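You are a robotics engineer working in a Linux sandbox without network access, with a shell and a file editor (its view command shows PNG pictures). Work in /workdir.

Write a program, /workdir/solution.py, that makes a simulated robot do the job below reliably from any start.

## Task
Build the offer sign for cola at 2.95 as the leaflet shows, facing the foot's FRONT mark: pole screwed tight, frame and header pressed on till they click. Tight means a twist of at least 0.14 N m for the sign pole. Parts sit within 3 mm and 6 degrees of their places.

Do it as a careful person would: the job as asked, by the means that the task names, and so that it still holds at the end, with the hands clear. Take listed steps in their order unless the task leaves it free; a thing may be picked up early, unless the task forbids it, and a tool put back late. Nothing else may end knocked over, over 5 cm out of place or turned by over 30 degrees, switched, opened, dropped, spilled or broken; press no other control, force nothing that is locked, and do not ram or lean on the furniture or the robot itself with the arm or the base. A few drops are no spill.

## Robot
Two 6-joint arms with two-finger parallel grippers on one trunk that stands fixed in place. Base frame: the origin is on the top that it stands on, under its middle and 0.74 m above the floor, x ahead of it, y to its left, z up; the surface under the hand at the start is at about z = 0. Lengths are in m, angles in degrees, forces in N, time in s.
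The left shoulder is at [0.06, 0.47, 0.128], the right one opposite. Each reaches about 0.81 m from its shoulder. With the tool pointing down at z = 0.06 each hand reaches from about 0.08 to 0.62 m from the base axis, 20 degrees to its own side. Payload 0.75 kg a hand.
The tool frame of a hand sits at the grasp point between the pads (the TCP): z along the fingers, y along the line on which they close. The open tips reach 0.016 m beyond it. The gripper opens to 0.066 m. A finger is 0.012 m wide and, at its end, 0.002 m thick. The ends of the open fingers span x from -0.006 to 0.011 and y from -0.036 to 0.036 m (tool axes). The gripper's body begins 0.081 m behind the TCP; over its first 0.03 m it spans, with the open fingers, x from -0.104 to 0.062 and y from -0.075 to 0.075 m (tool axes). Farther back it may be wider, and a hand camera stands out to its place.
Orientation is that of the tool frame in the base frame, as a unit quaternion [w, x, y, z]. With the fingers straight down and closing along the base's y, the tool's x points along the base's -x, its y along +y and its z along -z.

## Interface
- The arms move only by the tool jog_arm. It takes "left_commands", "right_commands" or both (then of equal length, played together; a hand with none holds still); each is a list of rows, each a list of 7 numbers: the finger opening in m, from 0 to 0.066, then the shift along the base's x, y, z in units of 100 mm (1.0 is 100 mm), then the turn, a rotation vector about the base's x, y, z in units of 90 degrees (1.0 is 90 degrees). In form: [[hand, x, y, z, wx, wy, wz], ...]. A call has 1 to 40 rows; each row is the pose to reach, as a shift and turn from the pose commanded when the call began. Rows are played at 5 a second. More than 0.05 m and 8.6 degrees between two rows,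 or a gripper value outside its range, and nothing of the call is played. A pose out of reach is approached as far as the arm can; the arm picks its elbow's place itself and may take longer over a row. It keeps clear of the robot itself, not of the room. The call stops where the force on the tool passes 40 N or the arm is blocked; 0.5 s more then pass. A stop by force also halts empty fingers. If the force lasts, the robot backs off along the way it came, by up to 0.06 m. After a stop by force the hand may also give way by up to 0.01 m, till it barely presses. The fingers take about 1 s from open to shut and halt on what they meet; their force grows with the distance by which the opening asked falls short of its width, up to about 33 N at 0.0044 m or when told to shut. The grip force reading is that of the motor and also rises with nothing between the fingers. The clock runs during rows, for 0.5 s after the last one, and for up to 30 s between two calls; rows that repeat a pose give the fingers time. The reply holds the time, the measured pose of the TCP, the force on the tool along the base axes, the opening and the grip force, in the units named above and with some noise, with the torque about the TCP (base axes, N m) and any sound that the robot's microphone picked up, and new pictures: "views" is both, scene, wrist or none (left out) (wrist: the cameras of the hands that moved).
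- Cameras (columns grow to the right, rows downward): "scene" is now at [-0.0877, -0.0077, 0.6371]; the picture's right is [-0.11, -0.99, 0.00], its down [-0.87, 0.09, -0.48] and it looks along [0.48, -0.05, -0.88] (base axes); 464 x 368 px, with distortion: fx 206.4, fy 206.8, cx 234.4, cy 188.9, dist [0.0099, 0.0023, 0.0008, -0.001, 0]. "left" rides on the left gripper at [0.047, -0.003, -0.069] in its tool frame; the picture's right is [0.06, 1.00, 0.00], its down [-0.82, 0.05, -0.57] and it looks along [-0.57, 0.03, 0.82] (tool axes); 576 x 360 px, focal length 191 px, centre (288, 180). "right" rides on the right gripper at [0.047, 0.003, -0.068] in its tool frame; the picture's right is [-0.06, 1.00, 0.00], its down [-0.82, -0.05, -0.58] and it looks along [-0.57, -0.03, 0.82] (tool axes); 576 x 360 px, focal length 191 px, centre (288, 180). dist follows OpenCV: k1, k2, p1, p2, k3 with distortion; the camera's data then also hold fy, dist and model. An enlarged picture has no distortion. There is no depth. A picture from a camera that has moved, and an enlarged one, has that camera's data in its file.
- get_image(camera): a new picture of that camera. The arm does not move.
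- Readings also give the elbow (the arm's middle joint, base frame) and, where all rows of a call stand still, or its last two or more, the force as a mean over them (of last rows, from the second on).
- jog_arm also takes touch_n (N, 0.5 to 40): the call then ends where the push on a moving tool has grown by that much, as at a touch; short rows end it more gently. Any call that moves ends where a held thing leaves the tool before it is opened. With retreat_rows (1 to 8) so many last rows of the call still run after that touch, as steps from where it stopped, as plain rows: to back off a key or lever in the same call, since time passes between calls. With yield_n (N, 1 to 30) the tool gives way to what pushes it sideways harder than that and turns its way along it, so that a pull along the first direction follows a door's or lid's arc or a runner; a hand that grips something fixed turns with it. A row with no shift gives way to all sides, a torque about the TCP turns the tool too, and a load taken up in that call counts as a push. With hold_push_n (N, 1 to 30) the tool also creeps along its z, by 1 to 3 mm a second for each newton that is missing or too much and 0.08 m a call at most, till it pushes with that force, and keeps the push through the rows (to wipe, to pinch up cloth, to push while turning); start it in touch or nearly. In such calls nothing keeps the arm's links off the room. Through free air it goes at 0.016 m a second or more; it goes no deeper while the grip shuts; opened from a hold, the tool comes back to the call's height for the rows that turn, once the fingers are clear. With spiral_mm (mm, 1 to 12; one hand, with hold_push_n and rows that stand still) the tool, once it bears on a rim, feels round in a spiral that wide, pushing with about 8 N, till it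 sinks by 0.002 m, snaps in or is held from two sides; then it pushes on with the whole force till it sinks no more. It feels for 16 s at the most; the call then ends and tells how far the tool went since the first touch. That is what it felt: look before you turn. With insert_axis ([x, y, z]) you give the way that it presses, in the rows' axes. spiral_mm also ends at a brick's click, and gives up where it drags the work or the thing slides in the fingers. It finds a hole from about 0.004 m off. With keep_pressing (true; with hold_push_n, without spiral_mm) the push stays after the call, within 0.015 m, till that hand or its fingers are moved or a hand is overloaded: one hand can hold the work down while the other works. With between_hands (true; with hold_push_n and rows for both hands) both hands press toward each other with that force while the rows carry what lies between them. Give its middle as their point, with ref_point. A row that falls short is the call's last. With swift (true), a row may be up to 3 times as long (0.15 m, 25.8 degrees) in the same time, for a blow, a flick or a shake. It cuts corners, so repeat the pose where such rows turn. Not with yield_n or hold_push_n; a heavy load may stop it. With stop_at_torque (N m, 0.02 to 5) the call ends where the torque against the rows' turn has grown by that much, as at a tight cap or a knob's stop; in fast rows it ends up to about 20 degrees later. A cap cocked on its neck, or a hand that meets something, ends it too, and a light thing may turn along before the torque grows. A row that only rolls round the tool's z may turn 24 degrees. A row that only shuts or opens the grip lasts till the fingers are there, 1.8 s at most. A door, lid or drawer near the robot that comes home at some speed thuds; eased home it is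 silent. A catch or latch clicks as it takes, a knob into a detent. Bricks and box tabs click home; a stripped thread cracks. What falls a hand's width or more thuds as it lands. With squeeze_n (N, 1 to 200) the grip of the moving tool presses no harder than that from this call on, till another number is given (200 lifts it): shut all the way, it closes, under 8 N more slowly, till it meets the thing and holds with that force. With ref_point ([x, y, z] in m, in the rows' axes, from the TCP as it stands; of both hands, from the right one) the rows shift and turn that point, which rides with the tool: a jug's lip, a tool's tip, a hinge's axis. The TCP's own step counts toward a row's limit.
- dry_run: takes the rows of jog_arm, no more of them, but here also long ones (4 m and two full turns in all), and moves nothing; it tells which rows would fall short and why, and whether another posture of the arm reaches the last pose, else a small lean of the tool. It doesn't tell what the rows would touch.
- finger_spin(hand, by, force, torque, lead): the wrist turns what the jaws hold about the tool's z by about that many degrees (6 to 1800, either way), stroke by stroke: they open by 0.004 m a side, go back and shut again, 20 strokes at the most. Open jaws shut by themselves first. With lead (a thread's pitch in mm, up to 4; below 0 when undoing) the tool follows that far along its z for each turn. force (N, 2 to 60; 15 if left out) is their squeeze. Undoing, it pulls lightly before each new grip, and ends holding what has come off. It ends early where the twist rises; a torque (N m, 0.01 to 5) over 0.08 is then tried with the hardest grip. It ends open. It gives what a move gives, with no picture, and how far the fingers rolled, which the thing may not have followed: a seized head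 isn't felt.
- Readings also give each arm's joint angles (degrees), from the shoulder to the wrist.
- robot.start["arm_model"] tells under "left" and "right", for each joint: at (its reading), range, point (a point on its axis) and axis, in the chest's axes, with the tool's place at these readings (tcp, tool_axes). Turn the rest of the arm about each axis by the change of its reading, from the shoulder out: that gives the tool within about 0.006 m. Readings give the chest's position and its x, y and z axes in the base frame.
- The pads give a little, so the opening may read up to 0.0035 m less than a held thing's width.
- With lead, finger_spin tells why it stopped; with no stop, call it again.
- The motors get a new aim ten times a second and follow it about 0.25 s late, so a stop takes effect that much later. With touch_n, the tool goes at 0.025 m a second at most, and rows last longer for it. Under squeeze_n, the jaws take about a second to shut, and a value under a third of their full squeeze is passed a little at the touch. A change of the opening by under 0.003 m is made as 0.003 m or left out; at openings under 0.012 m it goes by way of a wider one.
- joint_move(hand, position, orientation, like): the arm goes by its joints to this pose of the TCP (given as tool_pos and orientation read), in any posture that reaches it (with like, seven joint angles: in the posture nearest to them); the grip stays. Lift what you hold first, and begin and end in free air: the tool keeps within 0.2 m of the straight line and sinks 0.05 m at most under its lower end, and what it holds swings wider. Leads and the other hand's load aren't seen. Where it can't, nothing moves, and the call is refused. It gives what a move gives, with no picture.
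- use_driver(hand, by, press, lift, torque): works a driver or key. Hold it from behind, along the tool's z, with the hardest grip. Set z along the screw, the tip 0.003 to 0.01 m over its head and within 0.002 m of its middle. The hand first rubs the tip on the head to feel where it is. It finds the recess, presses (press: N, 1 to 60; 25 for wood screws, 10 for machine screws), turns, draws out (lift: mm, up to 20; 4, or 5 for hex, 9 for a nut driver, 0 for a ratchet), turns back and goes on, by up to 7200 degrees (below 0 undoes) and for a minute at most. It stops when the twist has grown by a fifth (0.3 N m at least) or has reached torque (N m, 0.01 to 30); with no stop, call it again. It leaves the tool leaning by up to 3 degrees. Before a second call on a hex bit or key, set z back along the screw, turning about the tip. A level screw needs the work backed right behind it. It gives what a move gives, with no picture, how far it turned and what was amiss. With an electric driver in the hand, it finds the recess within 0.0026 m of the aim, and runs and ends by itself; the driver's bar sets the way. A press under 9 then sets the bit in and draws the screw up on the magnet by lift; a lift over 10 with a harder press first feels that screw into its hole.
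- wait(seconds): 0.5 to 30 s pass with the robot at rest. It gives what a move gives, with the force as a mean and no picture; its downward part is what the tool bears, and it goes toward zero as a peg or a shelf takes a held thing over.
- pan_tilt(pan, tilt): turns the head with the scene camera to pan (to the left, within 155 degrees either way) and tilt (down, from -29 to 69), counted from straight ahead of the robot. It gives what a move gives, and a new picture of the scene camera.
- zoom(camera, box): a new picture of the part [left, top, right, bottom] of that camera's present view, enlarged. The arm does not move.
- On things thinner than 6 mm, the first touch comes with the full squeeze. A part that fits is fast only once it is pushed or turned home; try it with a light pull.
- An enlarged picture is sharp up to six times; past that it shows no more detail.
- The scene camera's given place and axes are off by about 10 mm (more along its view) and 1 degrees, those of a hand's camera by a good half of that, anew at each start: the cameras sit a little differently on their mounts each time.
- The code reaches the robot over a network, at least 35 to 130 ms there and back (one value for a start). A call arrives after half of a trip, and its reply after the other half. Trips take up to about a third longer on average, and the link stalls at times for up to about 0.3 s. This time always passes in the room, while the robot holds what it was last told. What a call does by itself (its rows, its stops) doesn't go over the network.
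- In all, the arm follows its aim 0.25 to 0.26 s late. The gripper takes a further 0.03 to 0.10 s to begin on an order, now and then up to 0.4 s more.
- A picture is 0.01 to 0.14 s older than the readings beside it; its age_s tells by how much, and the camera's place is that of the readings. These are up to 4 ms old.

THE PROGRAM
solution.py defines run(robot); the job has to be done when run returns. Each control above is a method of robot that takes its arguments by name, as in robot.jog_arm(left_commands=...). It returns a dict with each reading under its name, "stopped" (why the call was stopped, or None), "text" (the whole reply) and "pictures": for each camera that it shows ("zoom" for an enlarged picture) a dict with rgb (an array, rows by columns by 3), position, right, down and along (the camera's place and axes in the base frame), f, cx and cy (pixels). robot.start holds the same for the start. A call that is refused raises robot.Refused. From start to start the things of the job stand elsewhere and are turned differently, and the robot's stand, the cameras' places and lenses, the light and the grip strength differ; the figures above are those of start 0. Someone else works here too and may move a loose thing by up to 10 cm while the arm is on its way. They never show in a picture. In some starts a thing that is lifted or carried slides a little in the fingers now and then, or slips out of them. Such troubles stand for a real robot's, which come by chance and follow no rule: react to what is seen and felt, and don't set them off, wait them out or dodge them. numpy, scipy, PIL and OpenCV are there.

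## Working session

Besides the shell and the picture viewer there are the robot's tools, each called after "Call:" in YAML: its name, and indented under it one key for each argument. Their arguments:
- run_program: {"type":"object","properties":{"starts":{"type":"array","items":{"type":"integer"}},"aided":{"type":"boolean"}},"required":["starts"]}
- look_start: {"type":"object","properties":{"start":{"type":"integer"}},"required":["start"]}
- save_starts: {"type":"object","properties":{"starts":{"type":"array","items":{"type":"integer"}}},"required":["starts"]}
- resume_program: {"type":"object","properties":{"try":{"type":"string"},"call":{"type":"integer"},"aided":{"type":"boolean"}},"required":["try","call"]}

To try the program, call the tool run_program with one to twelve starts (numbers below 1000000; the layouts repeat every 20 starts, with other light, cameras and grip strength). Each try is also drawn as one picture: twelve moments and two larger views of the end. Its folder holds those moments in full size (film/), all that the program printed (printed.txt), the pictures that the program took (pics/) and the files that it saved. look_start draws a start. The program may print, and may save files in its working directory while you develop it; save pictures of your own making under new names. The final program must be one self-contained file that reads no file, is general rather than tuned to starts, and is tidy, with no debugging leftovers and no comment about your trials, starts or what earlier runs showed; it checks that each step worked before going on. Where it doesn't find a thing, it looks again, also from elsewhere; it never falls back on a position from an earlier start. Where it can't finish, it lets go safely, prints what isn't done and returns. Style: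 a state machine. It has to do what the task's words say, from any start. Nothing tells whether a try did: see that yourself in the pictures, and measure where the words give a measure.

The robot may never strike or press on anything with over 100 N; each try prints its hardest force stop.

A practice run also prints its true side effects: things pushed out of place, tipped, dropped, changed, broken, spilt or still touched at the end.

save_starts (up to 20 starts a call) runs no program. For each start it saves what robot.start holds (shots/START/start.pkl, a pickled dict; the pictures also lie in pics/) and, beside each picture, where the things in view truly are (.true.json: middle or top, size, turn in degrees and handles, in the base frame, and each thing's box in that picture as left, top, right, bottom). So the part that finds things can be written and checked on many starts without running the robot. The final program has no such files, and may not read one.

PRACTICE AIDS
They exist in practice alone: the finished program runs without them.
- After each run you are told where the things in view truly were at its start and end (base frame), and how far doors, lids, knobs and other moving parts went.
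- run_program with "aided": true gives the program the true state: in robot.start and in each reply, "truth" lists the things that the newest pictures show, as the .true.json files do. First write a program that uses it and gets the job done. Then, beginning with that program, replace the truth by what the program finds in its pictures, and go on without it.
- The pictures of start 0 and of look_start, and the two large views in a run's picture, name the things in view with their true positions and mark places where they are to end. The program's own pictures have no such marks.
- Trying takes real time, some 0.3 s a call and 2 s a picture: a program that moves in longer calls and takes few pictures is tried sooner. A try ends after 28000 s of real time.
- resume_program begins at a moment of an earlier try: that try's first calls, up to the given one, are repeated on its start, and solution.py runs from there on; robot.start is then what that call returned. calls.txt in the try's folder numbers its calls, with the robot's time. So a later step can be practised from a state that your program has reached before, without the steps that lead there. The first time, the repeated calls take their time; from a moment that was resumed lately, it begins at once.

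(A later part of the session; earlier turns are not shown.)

View /workdir/pics/m.png

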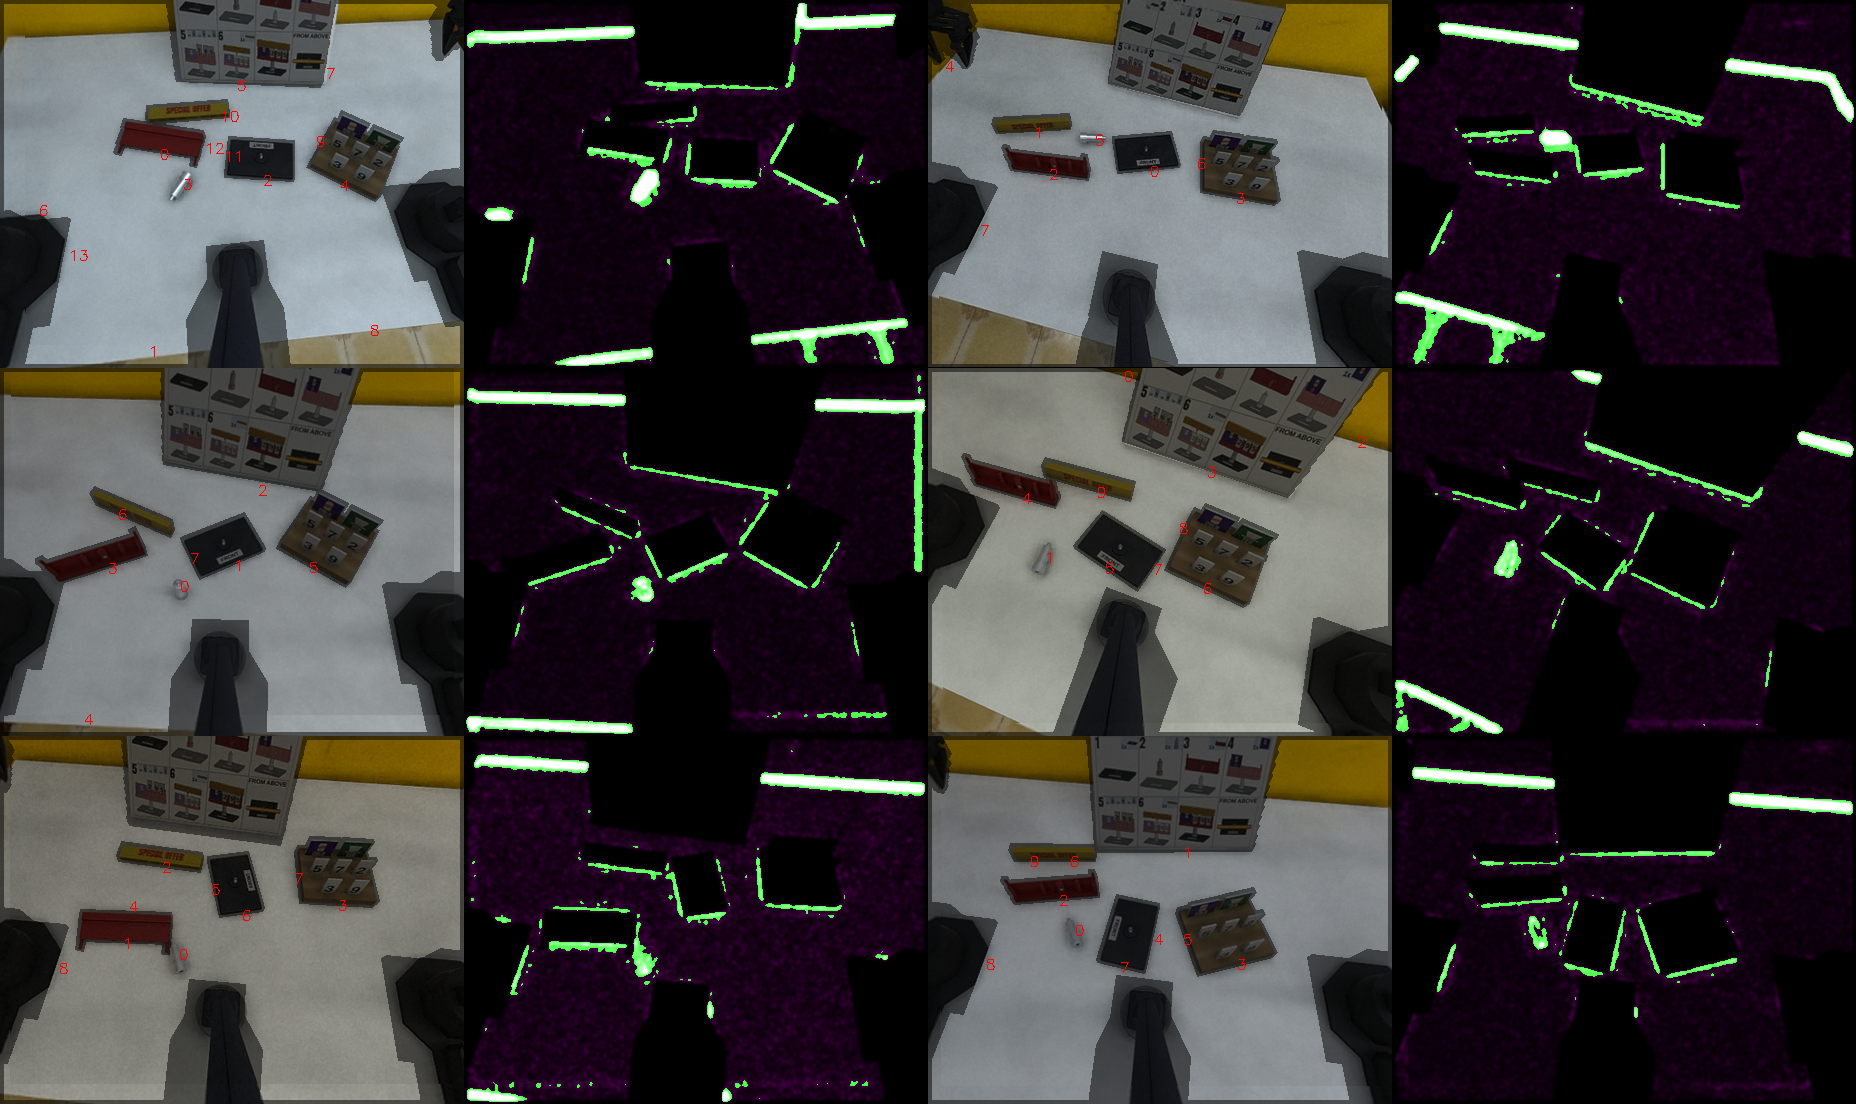

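```bash
cd /workdir; ls src dev; wc -l src/*; cat src/a_geom.py src/b_shapes.py
```

```text
dev:
base.py
dbg.py
e1.py
e2.py
e3.py
e4.py
e5.py
e6.py
err_005_start0.pkl
err_005_start11.pkl
err_005_start3.pkl
fits.py
found_0.pkl
found_1.pkl
found_10.pkl
found_11.pkl
found_12.pkl
found_13.pkl
found_14.pkl
found_15.pkl
found_16.pkl
found_17.pkl
found_18.pkl
found_19.pkl
found_2.pkl
found_3.pkl
found_4.pkl
found_5.pkl
found_6.pkl
found_7.pkl
found_8.pkl
found_9.pkl
g1.py
g10.py
g11.py
g2.py
g3.py
g4.py
g5.py
g6.py
g7.py
g8.py
g9.py
geo.py
k1.py
k2.py
kin0.py
lib.py
mk.py
mont.py
p1.py
p2.py
p3.py
p4.py
p5.py
p6.py
p7.py
p8.py
p9.py
s1.py
src_v1
sv.py
t_survey.py
tmp_rect.pkl
vis0.py
vis1.py

src:
a_geom.py
b_shapes.py
c_vision.py
d_arm.py
e_world.py
f_space.py
g_cell.py
h_survey.py
   95 src/a_geom.py
  184 src/b_shapes.py
  148 src/c_vision.py
   43 src/d_arm.py
  100 src/e_world.py
  119 src/f_space.py
  201 src/g_cell.py
  168 src/h_survey.py
 1058 total
import heapq
import itertools
from collections import namedtuple

import cv2
import numpy as np
from scipy.spatial.transform import Rotation

MM = 0.001
DEG = np.pi / 180
HANDS = ("left", "right")
OTHER = {"left": "right", "right": "left"}
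DOWN = np.diag([-1.0, 1.0, -1.0])


# ---------------------------------------------------------------- geometry

def unit(v):
    v = np.asarray(v, float)
    return v / np.maximum(np.linalg.norm(v, axis=-1, keepdims=True), 1e-12)


def rot(v):
    return Rotation.from_rotvec(v).as_matrix()


def rotvec(R):
    return Rotation.from_matrix(R).as_rotvec()


def turn(axis, angle):
    """Rotation matrices about one coordinate axis; angle in radians, one or many."""
    c, s = np.cos(angle), np.sin(angle)
    i, j = (axis + 1) % 3, (axis + 2) % 3
    R = np.zeros(np.shape(angle) + (3, 3))
    R[..., axis, axis] = 1
    R[..., i, i], R[..., j, j], R[..., j, i], R[..., i, j] = c, c, s, -s
    return R


def rx(degrees):
    return turn(0, degrees * DEG)


def ry(degrees):
    return turn(1, degrees * DEG)


def rz(degrees):
    return turn(2, degrees * DEG)


def pose(p=(0, 0, 0), R=np.eye(3)):
    T = np.eye(4)
    T[:3, :3], T[:3, 3] = R, p
    return T


def at(x=0, y=0, z=0, R=np.eye(3)):
    """A pose given in millimetres."""
    return pose(np.array([x, y, z]) * MM, R)


def inv(T):
    return pose(-T[:3, :3].T @ T[:3, 3], T[:3, :3].T)


def apply(T, points):
    """Points carried by one pose, or by each of many."""
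    return np.asarray(points) @ np.swapaxes(T[..., :3, :3], -1, -2) + (T[:3, 3] if T.ndim == 2 else T[:, None, :3, 3])


def offset(T, origin):
    """Shift and rotation vector, in the parent's axes, that take origin to T."""
    return np.r_[T[:3, 3] - origin[:3, 3], rotvec(T[:3, :3] @ origin[:3, :3].T)]


def moved(T, step):
    return pose(T[:3, 3] + step[:3], rot(step[3:]) @ T[:3, :3])


def between(A, B, shift=0.01, angle=3 * DEG):
    """Poses on the straight way from A (left out) to B."""
    step = offset(B, A)
    n = int(max(1, np.ceil(np.linalg.norm(step[:3]) / shift), np.ceil(np.linalg.norm(step[3:]) / angle)))
    return [moved(A, step * (i + 1) / n) for i in range(n)]


def yaw_of(T):
    return np.arctan2(T[1, 0], T[0, 0]) / DEG


def spread(x, y, z, wx, wy, wz):
    """Standard deviations of a pose, given in millimetres and degrees."""
    return np.array([x * MM, y * MM, z * MM, wx * DEG, wy * DEG, wz * DEG])


# ---------------------------------------------------------------- models of the parts

CREASE, STEP, OUTLINE, MARK = range(4)
DARK = (-1 / 3, -1 / 3, -1 / 3)


class Shape:
    """A solid of boxes (x0 x1 y0 y1 z0 z1 rounding) and upright cylinders (r z0 z1), in mm.

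    Wires are further edges (from, to, outward, kind). The tint is the colour direction in
    which the part differs from its background. The hull is what collisions are tested on.
    """

    def __init__(self, boxes=(), cylinders=(), wires=(), tint=None, hull=None, prints=()):
        boxes = np.array(boxes, float).reshape(-1, 7) * MM
        self.lo, self.hi, self.rounding = boxes[:, 0:6:2], boxes[:, 1:6:2], boxes[:, 6]
        self.cylinders = np.array(cylinders, float).reshape(-1, 3) * MM
        self.wires, self.tint, self.prints, self.samples = wires, tint, prints, {}
        posts = [(-r, r, -r, r, z0, z1) for r, z0, z1 in self.cylinders]
        hull = [*boxes[:, :6], *posts] if hull is None else np.array(hull) * MM
        self.hull = np.reshape(hull, (-1, 3, 2))
        self.corners = np.array([c for box in self.hull for c in itertools.product(*box)])

    def first_hit(self, eye, points):
        """Where the rays from the eye (0) through the points (1) first meet the solid."""
        rays = points - eye
        rays = np.where(np.abs(rays) < 1e-9, 1e-9, rays)
        spans = []
        for lo, hi, r in zip(self.lo, self.hi, self.rounding):
            a, b = (lo + 0.3 * r - eye) / rays, (hi - 0.3 * r - eye) / rays
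            spans.append((np.minimum(a, b).max(1), np.maximum(a, b).min(1)))
        for r, z0, z1 in self.cylinders + np.array([-0.1, 0.1, -0.1]) * MM:
            square, along = (rays[:, :2] ** 2).sum(1), rays[:, :2] @ eye[:2]
            root = np.sqrt(np.maximum(along ** 2 - square * (eye[:2] @ eye[:2] - r * r), 0))
            a, b = (z0 - eye[2]) / rays[:, 2], (z1 - eye[2]) / rays[:, 2]
            spans.append((np.maximum((-along - root) / square, np.minimum(a, b)),
                          np.minimum((-along + root) / square, np.maximum(a, b))))
        hit = np.full(len(points), np.inf)
        for enter, leave in spans:
            hit = np.where((enter < leave) & (enter > 0), np.minimum(hit, enter), hit)
        return hit

    def ridges(self, step):
        """Points on the edges where two faces meet: place, direction, both normals, rounding."""
        if step not in self.samples:
            rows, axes = [np.zeros((0, 13))], np.eye(3)
            for lo, hi, r in zip(self.lo, self.hi, self.rounding):
                for a, si, sj in itertools.product(range(3), (-1, 1), (-1, 1)):
                    n1, n2, length = si * axes[(a + 1) % 3], sj * axes[(a + 2) % 3], hi[a] - lo[a] - 2 * r
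                    middle = (lo + hi) / 2 + (n1 + n2) * ((hi - lo) / 2 - r)
                    rows.append([[*(middle + axes[a] * length * (f - 0.5)), *axes[a], *n1, *n2, r]
                                 for f in fractions(length / step)])
            for r, z0, z1 in self.cylinders:
                angles = 2 * np.pi * fractions(max(12, 2 * np.pi * r / step))
                rows.append([[r * c, r * s, z, -s, c, 0, c, s, 0, 0, 0, up, 0]
                             for c, s in zip(np.cos(angles), np.sin(angles)) for z, up in ((z0, -1), (z1, 1))])
            self.samples[step] = np.split(np.vstack(rows), [3, 6, 9, 12], axis=1)
        return self.samples[step]

    def edges(self, eye, step):
        """The edge points that the eye sees: place, direction, outward direction and kind."""
        points, along, n1, n2, r = self.ridges(step)
        sight = unit(eye - points)
        faces = ((sight * n1).sum(1) > 0).astype(int) + ((sight * n2).sum(1) > 0)
        out = unit(np.cross(along, sight))
        out *= np.sign((out * (n1 + n2)).sum(1))[:, None]
        points = points + r * np.where(faces[:, None] == 2, unit(n1 + n2), out)
        found = [[a[faces > 0] for a in (points, along, out, np.where(faces == 2, CREASE, STEP))]]
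        lines = [(np.array(a) * MM, np.array(b) * MM, o, kind) for a, b, o, kind in self.wires]
        for (r, z0, z1), side in itertools.product(self.cylinders, (-1, 1)):
            if np.hypot(*eye[:2]) > r:
                o = turn(2, np.arctan2(eye[1], eye[0]) + side * np.arccos(r / np.hypot(*eye[:2])))[:, 0]
                lines.append((o * r + [0, 0, z0], o * r + [0, 0, z1], o, STEP))
        for a, b, o, kind in lines:
            f = fractions(max(2, np.linalg.norm(b - a) / step))[:, None]
            found.append([a + f * (b - a), unit(b - a) + 0 * f, unit(o) + 0 * f, np.full(len(f), kind)])
        points, along, out, kind = (np.concatenate(a) for a in zip(*found))
        seen = self.first_hit(eye, points) > 1 - 0.8 * MM / np.linalg.norm(points - eye, axis=1)
        points, along, out, kind = (a[seen] for a in (points, along, out, kind))
        free = np.isinf(self.first_hit(eye, points + out * 0.8 * MM))
        return points, along, out, np.where((kind == STEP) & free, OUTLINE, kind)


class Print:
    """A pattern, from light (.) to dark (#), on a face whose pose has x to the right and z up."""

    def __init__(self, T, width, height, rows):
        ink = np.array([[".-+#".index(c) for c in row] for row in rows.split()], float)
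        x, z = np.meshgrid((fractions(ink.shape[1]) - 0.5) * width, (0.5 - fractions(len(ink))) * height)
        self.points, self.normal = apply(T, np.stack([x, 0 * x, z], -1).reshape(-1, 3) * MM), -T[:3, 1]
        self.cell, self.pattern = min(width / ink.shape[1], height / len(ink)) * MM, unit(ink.mean() - ink.ravel())


def fractions(count):
    count = max(1, round(count))
    return (np.arange(count) + 0.5) / count


def label(x, y0, y1, z):
    """The four edges of a bright label on a dark top."""
    return [((-x, y0, z), (x, y0, z), (0, -1, 0), MARK), ((-x, y1, z), (x, y1, z), (0, 1, 0), MARK),
            ((-x, y0, z), (-x, y1, z), (-1, 0, 0), MARK), ((x, y0, z), (x, y1, z), (1, 0, 0), MARK)]


def fingers(width):
    """The outline of both fingertips as the hand's own camera sees it, in the tool frame."""
    wires = []
    for side in (-1, 1):
        for a, b, out in (((7, 0, 16), (-1.4, 0, 16), (0, -1, 0.5)),
                          ((7.8 + 0.6, 2.7, 13), (7.8 + 4.3, 11.1, -6), (1, 1, 1)),
                          ((-2.2 - 1.4, 0.35, 12), (-2.2 - 12.4, 3.4, -19), (-1, -1, 0))):
            a, b = ((np.array(p) + [0, width / MM / 2, 0]) * [1, side, 1] for p in (a, b))
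            wires.append((a, b, np.array(out) * [1, side, 1], OUTLINE))
    return Shape(wires=wires, tint=DARK)


OFFER = """
..............................................................
.+#+#+-###+-##++-###+-#--###--#-.....+###-+##+-###-+##+-####-.
.+#----#-+#-#+..+#-+#+#--#+#--#+....-#+-#-+#-.-#+..+#..-#++#-.
..+#+.-####-###-+#-..-#-+#-#+-#+....-#+-#-+##+-###-+##+-####..
.-+-#+-#+-.-#+..+#-+#+#-+#+#+-#+....-#+-#-+#..-#+..+#-.-#++#-.
.+#+#++#-..-##+-+#+##+#++#+##-#+--..-#++#-+#..-#+..+#+--#++#-.
..-+-.---...-+--.-+---+---.---+++-...-++-.--...+-..-++------..
"""
DIGITS = """
...---.. ........ ..----.. .------. ........
..####+. ..+##+-. .-#+++-. .+#####. ..+##+..
.+#..+#. .+#--#+. .+#..... .....#+. .-#--++.
.....+#. ..-..+#. .+#-+-.. ....+#.. .+#..+#.
....+#-. ...-+#-. .+####+. ....#-.. .+#-.+#-
...+#-.. ...+##-. .--..+#. ...+#... .-##+##-
..+#-... .....+#- ..-..+#- ..-#+... ..----#-
.+#+---. -##-.+#- .##--##- ..-#---- --+-.+#.
-+#####- -+####+- --####-- --+#---- --####--
-------- ---+++-- -------- -------- ---++---
"""
STEPS = """
.----------.................
.-----------................
--...---....--+....--+...-+.
.....---...----...----...-+-
..............-......-+-....
..........-...-###++.-#-....
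.-++--....+...-+####.-++++-.
.#####+...-........-.--++++.
....--.-+++++-...-..........
........-----..++++-..++++-.
.................--....---..
-------+-...--.......------.
.-.....-...-..-++---........
...---..++---.+##+++-.......
.+++++-.----+.+##+++-.++++-.
.++++++.-+---.-++###--++++-.
.---+++.-++++....-...-####+.
..---.....-....##+#+..----..
.-++++-.-++++..---+-........
--.---.....--..............-
"""

# Parts have x along their length, their front toward -y, and their origin under their middle.
WEBS = ((-102, -93.9), (-26.7, -21.7), (11.5, 22.5), (55.7, 60.7), (93.9, 102))
POSTS = ((-101.5, -94.5, -2, 2, 62, 85), (94.5, 101.5, -2, 2, 62, 85))
SHAPES = {
    "leaflet": Shape(hull=[(-210, 210, 11.2 * i, 193, 0, 22.1 * (i + 1)) for i in range(12)],
                     prints=[Print(at(R=rx(-27)) @ at(z=150), 420, 300, STEPS)]),
    "foot": Shape([(-80, 80, -50, 50, 2, 14, 2.8)], [(16.6, 14, 18), (3.75, 18, 30.5)], label(30.35, -44.5, -28.05, 14.3), DARK,
                  prints=[Print(at(0, -33, 14.3, rx(-90)), 60, 24, "### ... ...")]),
    "holder": Shape([(-85, 85, -75, 75, 0, 22, 0)], tint=(0.7, 0.1, -0.8)),
    "frame": Shape([(-102, 102, -12, 12, 0, 18, 0), (-102, 102, 2.5, 6, 18, 62, 0.8), *[(*p, 0.8) for p in POSTS],
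                    *[(a, b, -2.4, 2.5, 18, 62, 0.8) for a, b in WEBS],
                    *[(max(a - 2.7, -102), min(b + 2.7, 102), -5.6, -2.4, 18, 62, 0.8) for a, b in WEBS]],
                   tint=(1, -0.5, -0.5), hull=[(-102, 102, -12, 12, 0, 18), (-102, 102, -6, 6, 18, 62), *POSTS],
                   prints=[Print(at(17, -5.6, 33.5), 21, 21, "### #.# ###")]),
    "header": Shape([(-106, 106, -8, 8, 0, 38, 0)], tint=(0.5, 0.5, -1),
                    prints=[Print(at(0, -8, 24), 124, 28, OFFER), Print(at(R=rx(90)), 180, 15, "...... ###### ......")]),
    "pole": Shape(cylinders=[(14.5, 0, 18), (11, 18, 62), (3.6, 62, 74)]),
    "cola": Shape([(-33, 33, -2, 2, 0, 66, 0)]),
    "tea": Shape([(-33, 33, -2, 2, 0, 66, 0)]),
    **{name: Shape([(-16, 16, -2, 2, 0, 66, 0)], prints=[Print(at(0, -2, 27), 24, 30, " ".join(DIGITS.split()[i::5]))])
       for i, name in enumerate(("two", "three", "five", "seven", "nine"))},
}
```

```bash
cd /workdir; cat src/c_vision.py src/d_arm.py
```

```text
# ---------------------------------------------------------------- fitting models to pictures

def read_camera(picture):
    U, _, Vt = np.linalg.svd(np.array([picture["right"], picture["down"], picture["along"]], float).T)
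    return pose(picture["position"], U @ Vt)


class View:
    """A picture without distortion, with its camera's pose and the things that block its sight."""

    def __init__(self, picture, T, blockers=()):
        self.rgb, self.T, self.blockers = picture["rgb"], T, blockers
        self.f, self.centre = picture["f"], np.array([picture["cx"], picture["cy"]]) - 0.5
        self.image = cv2.GaussianBlur(self.rgb.astype(np.float32), (0, 0), 0.7)
        self.mask = np.zeros(self.rgb.shape[:2], np.uint8)
        self.mask[4:-4, 4:-4] = 1

    def project(self, points):
        Q = (points - self.T[:3, 3]) @ self.T[:3, :3]
        return Q[..., :2] / np.maximum(Q[..., 2:], 1e-3) * self.f + self.centre, Q[..., 2]

    def shows(self, uv):
        height, width = self.mask.shape
        return self.mask[np.clip(uv[..., 1], 0, height - 1).astype(int), np.clip(uv[..., 0], 0, width - 1).astype(int)] > 0

    def ground(self, uv, height):
        """Where the rays through these pixels meet a level plane."""
        rays = np.c_[(uv - self.centre) / self.f, np.ones(len(uv))] @ self.T[:3, :3].T
        return self.T[:3, 3] + rays * (height - self.T[2, 3]) / np.minimum(rays[:, 2:], -0.05)

    def likeness(self, design, poses):
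        """How well (-1 to 1) the picture shows a print, for each of many poses of its part."""
        uv, depth = self.project(apply(np.array(poses), design.points))
        green = cv2.GaussianBlur(self.image[..., 1], (0, 0), 0.3 * design.cell * self.f / max(np.median(depth), 0.05))
        values = cv2.remap(green, uv.astype(np.float32), None, cv2.INTER_LINEAR, borderMode=cv2.BORDER_REPLICATE)
        values -= values.mean(1, keepdims=True)
        return values @ design.pattern / np.sqrt((values ** 2).sum(1) + 16 * len(design.pattern))

    def cover(self, points):
        """Leaves out the part of the picture that these points enclose."""
        hull = cv2.convexHull(np.clip(self.project(points)[0], -1e4, 1e4).astype(np.int32))
        cv2.fillConvexPoly(self.mask, hull, 0)

    def outline(self, shape, T, step):
        """The shape's visible edge points: place, pixel, depth, outward normal, foreshortening, kind."""
        eye = self.T[:3, 3]
        points, along, out, kind = shape.edges(apply(inv(T), eye), step)
        uv, depth = self.project(apply(T, points))
        tangent, outward = (self.project(apply(T, points + d * 1e-4))[0] - uv for d in (along, out))
        length = np.linalg.norm(tangent, axis=1) * np.maximum(depth, 1e-3) / (1e-4 * self.f)
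        normal = unit(tangent[:, ::-1] * [-1, 1])
        normal *= np.sign((normal * outward).sum(1))[:, None]
        seen = (depth > 0.02) & (length > 0.1) & self.shows(uv)
        for other, U in self.blockers:
            U = inv(U)
            seen[seen] = other.first_hit(apply(U, eye), apply(U @ T, points[seen])) > 0.995
        return [a[seen] for a in (points, uv, depth, normal, np.minimum(length, 1), kind)]


def measure(view, shape, T, reach, step):
    """For each model edge point, how far off the nearest strong edge of the picture lies.

    Rows: the derivative by the pose (6), the distance and the search width in pixels,
    pixels per metre, the edge's strength (0 to 1) and its kind.
    """
    points, uv, depth, normal, length, kind = view.outline(shape, T, step)
    if not len(points):
        return np.zeros((0, 11))
    width = np.maximum(reach * view.f / depth, 1.5)
    half = int(min(2 * width.max() + 3, 60))
    s, profile = np.arange(-half, half + 1), 0
    for aside in (-1.5, 0, 1.5):
        grid = (uv[:, None] + s[:, None] * normal[:, None] + aside * normal[:, None, ::-1] * [-1, 1]).astype(np.float32)
        profile = profile + cv2.remap(view.image, grid, None, cv2.INTER_LINEAR, borderMode=cv2.BORDER_REPLICATE) / 3
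    slope = np.gradient(profile, axis=1)
    edge = np.linalg.norm(slope, axis=2) / np.sqrt(3)
    if shape.tint is not None:
        edge[kind == OUTLINE] = np.maximum(-slope[kind == OUTLINE] @ shape.tint, 0)
    edge[kind == MARK] = np.maximum(-slope[kind == MARK].mean(2), 0)
    peak = edge[:, 1:-1] * (edge[:, 1:-1] >= edge[:, :-2]) * (edge[:, 1:-1] > edge[:, 2:])
    row, best = np.arange(len(peak)), (peak * np.exp(-0.5 * (s[1:-1] / width[:, None]) ** 2)).argmax(1)
    a, b, c = (edge[row, best + i] for i in range(3))
    distance = s[best + 1] + np.clip(0.5 * (a - c) / np.minimum(a - 2 * b + c, -1e-6), -0.5, 0.5)
    strength = peak[row, best] ** 2 / (peak[row, best] ** 2 + 16) * length
    gradient = np.c_[normal, -(normal * (uv - view.centre)).sum(1) / view.f] * (view.f / depth[:, None]) @ view.T[:3, :3].T
    lever = np.cross(points @ T[:3, :3].T, gradient)
    return np.c_[gradient, lever, distance, width, view.f / depth, strength, kind]


class Fit:
    """A shape's pose fitted to pictures under a prior, with its information and its quality."""

    def __init__(self, views, shape, T, expected, prior, reaches, step):
        self.T, self.quality, self.information = T, 0.0, np.zeros((6, 6))
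        for reach in reaches:
            rows = np.vstack([measure(view, shape, self.T, reach, step) for view in views])
            J, (distance, width, scale, strength, kind) = rows[:, :6], rows[:, 6:].T
            if (kind >= OUTLINE).sum() < 6:
                self.quality = 0.0
                return
            weight = strength * np.where(kind >= OUTLINE, 1, 0.3) / (1 + (0.3 * width) ** 2 + (0.2 * MM * scale) ** 2)
            pull, x = prior @ offset(self.T, expected), np.zeros(6)
            for softness in (1.2, 1.2, 0.6, 0.6, 0.6, 0.6, 0.6):
                w = weight / (1 + ((distance - J @ x) / (softness * width)) ** 2) ** 2
                self.information = J.T @ (J * w[:, None])
                x = np.linalg.solve(self.information + prior, J.T @ (w * distance) - pull)
            self.T = moved(self.T, x)
            match = strength / (1 + ((distance - J @ x) / (0.6 * width)) ** 4)
            self.quality = match[kind >= OUTLINE].mean()


def guesses(view, shape, T, covariance, step, count=3000, keep=6):
    """Of many poses drawn round T, those whose outline lies best on the picture's edges."""
    points, uv, _, normal, _, kind = view.outline(shape, T, step)
    points, uv, normal, kind = (a[kind >= OUTLINE] for a in (points, uv, normal, kind))
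    if len(points) < 6:
        return [T]
    steps = np.random.default_rng(0).multivariate_normal(np.zeros(6), covariance, count)
    pixels = view.project(np.einsum("kij,nj->kni", rot(steps[:, 3:]), points @ T[:3, :3].T)
                          + (T[:3, 3] + steps[:, :3])[:, None])[0]
    u, v = (np.clip(pixels[..., i], 0, view.mask.shape[1 - i] - 1).astype(int) for i in (0, 1))
    blur = int(np.clip(np.median(np.linalg.norm(pixels - uv, axis=2)) / 8, 1, 6))
    sector = np.round(np.arctan2(normal[:, 1], normal[:, 0]) / (30 * DEG))
    score = np.zeros(u.shape, np.float32)
    for k in np.unique(kind):
        tint = shape.tint if k == OUTLINE else -np.array(DARK)
        gy, gx = np.gradient(view.image @ np.float32(DARK if tint is None else tint))
        size = np.hypot(gx, gy) + 1e-6
        for i in np.unique(sector[kind == k]):
            cosine = -(gx * np.cos(i * 30 * DEG) + gy * np.sin(i * 30 * DEG)) / size
            response = np.float32(((np.abs(cosine) if tint is None else cosine) > 0.92) * size ** 2 / (size ** 2 + 25))
            response = cv2.GaussianBlur(cv2.dilate(response, np.ones((blur, blur))), (0, 0), blur)
            chosen = (sector == i) & (kind == k)
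            score[:, chosen] = response[v[:, chosen], u[:, chosen]]
    total = np.where(view.mask[v, u] > 0, score, 0.15).mean(1)
    return [T] + [moved(T, steps[i]) for i in np.argsort(-total)[:keep]]


def locate(views, shape, expected, covariance):
    """Finds a shape near its expected pose; the first view shows the most of it."""
    step = 2 * MM if len(shape.hull) and np.ptp(shape.corners, axis=0).max() > 0.1 else MM
    prior = np.linalg.inv(covariance)
    rough = [Fit(views[:1], shape, T, expected, prior, np.array([4, 3, 2, 1]) * MM, 2 * step)
             for T in guesses(views[0], shape, expected, covariance, 2 * step)]
    best = max(rough, key=lambda fit: fit.quality - 0.004 * offset(fit.T, expected) @ prior @ offset(fit.T, expected))
    return Fit(views, shape, best.T, expected, prior, np.array([1.5, 1, 0.7, 0.5, 0.3]) * MM, step)


# ---------------------------------------------------------------- the arms

SHOULDER = {"left": np.array([0.06, 0.47, 0.128]), "right": np.array([0.06, -0.47, 0.128])}
UPPER_ARM, FOREARM, HAND_LENGTH = np.array([0.06, 0, 0.3]), 0.3, 0.2
JOINT_RANGE = np.array([[-170, -100, 6, -170, 8, -168], [170, 68, 172, 170, 122, 168]]) * DEG


def links(hand, q):
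    """Elbow, wrist and tool pose at joint angles q (one set or many)."""
    q = np.asarray(q)
    R = turn(2, q[..., 0]) @ turn(1, q[..., 1])
    elbow = SHOULDER[hand] + R @ UPPER_ARM
    R = R @ turn(1, q[..., 2])
    wrist = elbow + FOREARM * R[..., 2]
    T = np.zeros(q.shape[:-1] + (4, 4))
    T[..., :3, :3] = R @ turn(2, q[..., 3]) @ turn(1, q[..., 4]) @ turn(2, q[..., 5])
    T[..., :3, 3], T[..., 3, 3] = wrist + HAND_LENGTH * T[..., :3, 2], 1
    return elbow, wrist, T


def tool_at(hand, q):
    return links(hand, q)[2]


def joints_for(hand, T):
    """Joint angles for tool poses (one or many); a pose out of reach gives a stretched arm."""
    T = np.asarray(T)
    w = T[..., :3, 3] - HAND_LENGTH * T[..., :3, 2] - SHOULDER[hand]
    upper, bend = np.linalg.norm(UPPER_ARM), np.arctan2(UPPER_ARM[0], UPPER_ARM[2])
    d, lean = np.linalg.norm(w, axis=-1), np.arctan2(np.hypot(w[..., 0], w[..., 1]), w[..., 2])
    first = lean - np.arccos(np.clip((upper ** 2 + d * d - FOREARM ** 2) / (2 * upper * d), -1, 1))
    second = lean + np.arccos(np.clip((FOREARM ** 2 + d * d - upper ** 2) / (2 * FOREARM * d), -1, 1))
    swing = np.arctan2(w[..., 1], w[..., 0])
    M = np.swapaxes(turn(2, swing) @ turn(1, second), -1, -2) @ T[..., :3, :3]
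    return np.stack([swing, first - bend, second - first + bend, np.arctan2(M[..., 1, 2], M[..., 0, 2]),
                     np.arccos(np.clip(M[..., 2, 2], -1, 1)), np.arctan2(M[..., 2, 1], -M[..., 2, 0])], axis=-1)


def ease(q):
    """How far, in degrees, the joints stay inside their ranges and short of a stretched arm."""
    return np.minimum(np.minimum(q - JOINT_RANGE[0], JOINT_RANGE[1] - q).min(-1), q[..., 2] - 26 * DEG) / DEG
```

```bash
cd /workdir; cat src/e_world.py src/f_space.py
```

```text
# ---------------------------------------------------------------- what the robot knows

class Thing:
    def __init__(self, shape, parent, reference, index):
        self.shape, self.parent, self.reference, self.index = shape, parent, reference, index


class World:
    """A Kalman filter over the joints' zero errors, the cameras' mounts and the poses of the things.

    A thing's pose counts from its parent: the base (None), a hand or another thing.
    """

    def __init__(self):
        self.x, self.P, self.things, self.slots, self.joints = np.zeros(0), np.zeros((0, 0)), {}, {}, {}
        self.zero = {hand: self.grow(np.array([0.8, 0.8, 0.8, 2.5, 2.5, 3]) * DEG) for hand in HANDS}
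        self.mount = {hand: self.grow(spread(5, 5, 5, 0.6, 0.6, 0.6)) for hand in HANDS}
        self.mount["scene"] = self.grow(spread(8, 8, 12, 1, 1, 1))

    def grow(self, sigma):
        self.x, self.P = np.r_[self.x, np.zeros(6)], np.pad(self.P, (0, 6))
        index = np.arange(len(self.x) - 6, len(self.x))
        self.P[index, index] = sigma ** 2
        return index

    def put(self, name, shape, parent, T, sigma):
        """Sets a thing down at T in its parent's frame, forgetting where it was."""
        if name not in self.slots:
            self.slots[name] = self.grow(sigma)
        index = self.slots[name]
        self.x[index], self.P[index], self.P[:, index] = 0, 0, 0
        self.P[index, index] = sigma ** 2
        self.things[name] = Thing(shape, parent, T, index)

    def doubt(self, name, sigma):
        index = self.things[name].index
        self.P[index, index] += sigma ** 2

    def loosen(self, hand, angle):
        """The joints' errors change with the posture; angle is how far the arm moves."""
        self.P[self.zero[hand], self.zero[hand]] += (np.array([0.15, 0.2, 0.2, 0.5, 0.5, 0.3]) * DEG) ** 2 * min(angle, 1)

    def relative(self, name, x=None):
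        thing = self.things[name]
        return moved(thing.reference, (self.x if x is None else x)[thing.index])

    def place(self, name, x=None):
        """The true pose of a thing or of a hand's tool in the base frame."""
        x = self.x if x is None else x
        if name is None:
            return np.eye(4)
        if name in HANDS:
            return tool_at(name, self.joints[name] + x[self.zero[name]])
        return self.place(self.things[name].parent, x) @ self.relative(name, x)

    def lineage(self, name):
        """The name and all that it rides on."""
        if name is None:
            return []
        return [name] + ([] if name in HANDS else self.lineage(self.things[name].parent))

    def riders(self, name):
        """All that rides on a thing or a hand."""
        direct = [other for other, thing in self.things.items() if thing.parent == name]
        return direct + [rider for other in direct for rider in self.riders(other)]

    def camera(self, camera, nominal, x=None):
        """A camera's true pose, from its nominal one in the tool frame (scene: in the base frame)."""
        error = moved(np.eye(4), (self.x if x is None else x)[self.mount[camera]])
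        return self.place(camera if camera in HANDS else None, x) @ nominal @ error

    def expect(self, name, camera, nominal):
        """How the pose in which a camera sees a thing varies with the filter's state."""
        expected, eye = self.place(name), self.camera(camera, nominal)
        blocks = [self.zero[n] if n in HANDS else self.things[n].index for n in self.lineage(name)]
        J = np.zeros((6, len(self.x)))
        for i in np.unique(np.r_[(*blocks, self.mount[camera], self.zero.get(camera, []))]).astype(int):
            x = self.x + 1e-6 * (np.arange(len(self.x)) == i)
            J[:, i] = offset(eye @ inv(self.camera(camera, nominal, x)) @ self.place(name, x), expected) / 1e-6
        if camera in self.lineage(name):
            slack = spread(0.1, 0.1, 0.1, 0.1, 0.1, 0.1)
        else:
            slack = spread(1, 1, 1, 0.4, 0.4, 0.4)
        return J, J @ self.P @ J.T + np.diag(slack ** 2)

    def learn(self, name, J, covariance, fit):
        prior = np.linalg.inv(covariance)
        gain = self.P @ J.T @ prior
        self.x = self.x + gain @ offset(fit.T, self.place(name))
        self.P = self.P - gain @ (covariance - np.linalg.inv(prior + fit.information)) @ gain.T
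        self.P = (self.P + self.P.T) / 2

    def hand_to(self, name, parent, sigma):
        """Makes a thing ride on another parent from where it is."""
        self.put(name, self.things[name].shape, parent, inv(self.place(parent)) @ self.place(name), sigma)

    def carried(self, hand):
        return [name for name in self.riders(hand) if name in SHAPES]


# ---------------------------------------------------------------- clearance and paths

PALM = np.array([(-30, 24, -76, 76, -104, -75), (20, 63, -14, 14, -92, -62),
                 (-118, -30, -33, 33, -145, -95), (-40, 28, -35, 35, -220, -100)]).reshape(-1, 3, 2) * MM
FINGER = np.array([(-5, 9.4, 0, 4.5, 8, 16), (-8, 11, 0, 8, 0, 8), (-11.4, 13, 0, 12.5, -10, 0),
                   (-16, 16, 0, 18, -22, -10), (-24, 24, 0, 24, -36, -22), (-32, 32, 0, 30, -75, -36)]).reshape(-1, 3, 2) * MM
FIXTURES = [(T, np.reshape(boxes, (-1, 3, 2)) * MM) for T, boxes in (
    (at(), [(-50, 62, -55, 55, 0, 20)]), (at(10, R=ry(-18)), [(-40, 32, -32, 32, 0, 400), (-40, 32, -32, 32, 400, 650)]),
    (at(), [(-250, 20, -90, 90, 560, 750)]),
    *((at(60, side * 470), [(-100, 102, -102, 102, 0, 10), (-185, 75, -72, 72, 0, 130)]) for side in (1, -1)))]
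FINGER_SHADOWS = [np.array([(x, y, z) for z, xs, ys in levels for x in xs for y in ys]) * MM for levels in (
    ((16.5, (-3, 8.6), (-0.7, 2.4)), (-42, (-24, 20), (4.5, 28))), ((-36, (0, 21), (4.5, 34)), (-52, (0, 32), (5.5, 34))))]
LINK_RADIUS = 0.04


def skin(boxes, spacing):
    """Points on the surfaces of boxes."""
    points = []
    for box in boxes:
        grid = np.array(list(itertools.product(*(np.linspace(a, b, int((b - a) / spacing) + 2) for a, b in box))))
        points.append(grid[np.isclose(grid[..., None], box).any((1, 2))])
    return np.vstack(points)


PALM_SKIN = skin(PALM, 0.02)
FINGER_SKIN = np.vstack([skin(FINGER[:3], 0.007), skin(FINGER[3:], 0.014)])


def finger_points(width, points=FINGER_SKIN):
    return np.vstack([(points + [0, width / 2, 0]) * [1, side, 1] for side in (-1, 1)])


def hand_points(width):
    return np.vstack([finger_points(width), PALM_SKIN])


def hand_boxes(width):
    finger = FINGER + np.array([0, width / 2, 0])[:, None]
    return np.vstack([PALM, finger, np.sort(finger * np.array([1, -1, 1])[:, None], axis=2)])


def arm_boxes(hand, q, width):
    """An arm as obstacles: pairs of a pose and the boxes in it."""
    elbow, wrist, T = links(hand, q)
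    solids = [(T, hand_boxes(width))]
    for a, b in ((SHOULDER[hand], elbow), (elbow, wrist)):
        z = unit(b - a)
        y = np.array([-np.sin(q[0]), np.cos(q[0]), 0])
        box = np.array([[(0, 0), (0, 0), (0, np.linalg.norm(b - a))]]) + [-LINK_RADIUS, LINK_RADIUS]
        solids.append((pose(a, np.c_[np.cross(y, z), y, z]), box))
    return solids


def gap(points, solids, far=0.06):
    """The least distance from each set of points to any of the solids, up to far."""
    least = np.full(points.shape[:-1], far)
    for T, boxes in solids:
        local = (points - T[:3, 3]) @ T[:3, :3]
        near = ((local > boxes[..., 0].min(0) - far) & (local < boxes[..., 1].max(0) + far)).all(-1)
        if near.any():
            beyond = np.maximum(boxes[..., 0] - local[near][:, None], local[near][:, None] - boxes[..., 1])
            distance = np.linalg.norm(np.maximum(beyond, 0), axis=2) + np.minimum(beyond.max(2), 0)
            least[near] = np.minimum(least[near], distance.min(1))
    return least.min(-1)


class Space:
    """The room that one arm, with given points on its tool, has among given solids."""

    def __init__(self, hand, points, solids):
        self.hand, self.points, self.solids = hand, points, solids

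    def clearance(self, q, table=0.0):
        """For each set of joint angles, the least distance to a solid or to the table at this height."""
        q = np.reshape(q, (-1, 6))
        elbow, wrist, T = links(self.hand, q)
        points = apply(T, self.points)
        forearm = elbow[:, None] + np.linspace(0, 1, 8)[:, None] * (wrist - elbow)[:, None]
        return np.min([gap(points, self.solids), points[..., 2].min(1) - table,
                       gap(forearm, self.solids, 0.1) - LINK_RADIUS], axis=0)

    def sweep(self, a, b):
        """Joint angles from a to b, so dense that no point of the hand jumps over 15 mm."""
        count = int(np.abs(b - a) @ [0.6, 0.6, 0.5, 0.25, 0.25, 0.15] / 0.015) + 2
        return np.linspace(a, b, count)

    def path(self, start, goal, margin=0.02):
        """Joint angles through which the arm passes freely from start to goal, or None."""
        ends = np.array([start, goal])
        floor, tools = np.minimum(self.clearance(ends) - MM, margin), tool_at(self.hand, ends)

        def free(a, b):
            q = self.sweep(a, b)
            T = tool_at(self.hand, q)
            away = [np.linalg.norm(T[:, :3, 3] - end[:3, 3], axis=1) for end in tools]
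            need = np.minimum(margin, np.minimum(floor[0] + 0.15 * away[0], floor[1] + 0.15 * away[1]))
            return all((self.clearance(q[i::4]) >= need[i::4]).all() for i in range(min(4, len(q))))

        def raised(T, height):
            return joints_for(self.hand, moved(T, np.array([0, 0, height, 0, 0, 0])))

        for up, down in ((0, 0), (0.05, 0.05), (0.12, 0.12), (0.12, 0.03), (0.03, 0.12), (0.2, 0.2)):
            route = [start, raised(tools[0], up), raised(tools[1], down), goal] if up else [start, goal]
            if all(ease(q) > -8 for q in route[1:-1]) and all(free(a, b) for a, b in zip(route, route[1:])):
                return route
        random, trees = np.random.default_rng(0), [[[start]], [[goal]]]
        for attempt in range(300):
            tree, other = trees[attempt % 2], trees[1 - attempt % 2]
            branch = tree[random.integers(len(tree))]
            q = branch[-1] + random.normal(0, 1, 6) * [0.3, 0.3, 0.3, 0.3, 0.3, 0.5] + 0.2 * random.random() * (other[0][0] - branch[-1])
            if ease(q) > 0 and self.clearance(q)[0] >= margin and free(branch[-1], q):
                tree.append(branch + [q])
                nearest = min(other, key=lambda b: np.abs(b[-1] - q).sum())
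                if free(q, nearest[-1]):
                    route = tree[-1] + nearest[::-1]
                    return route[::-1] if attempt % 2 else route
        return None
```

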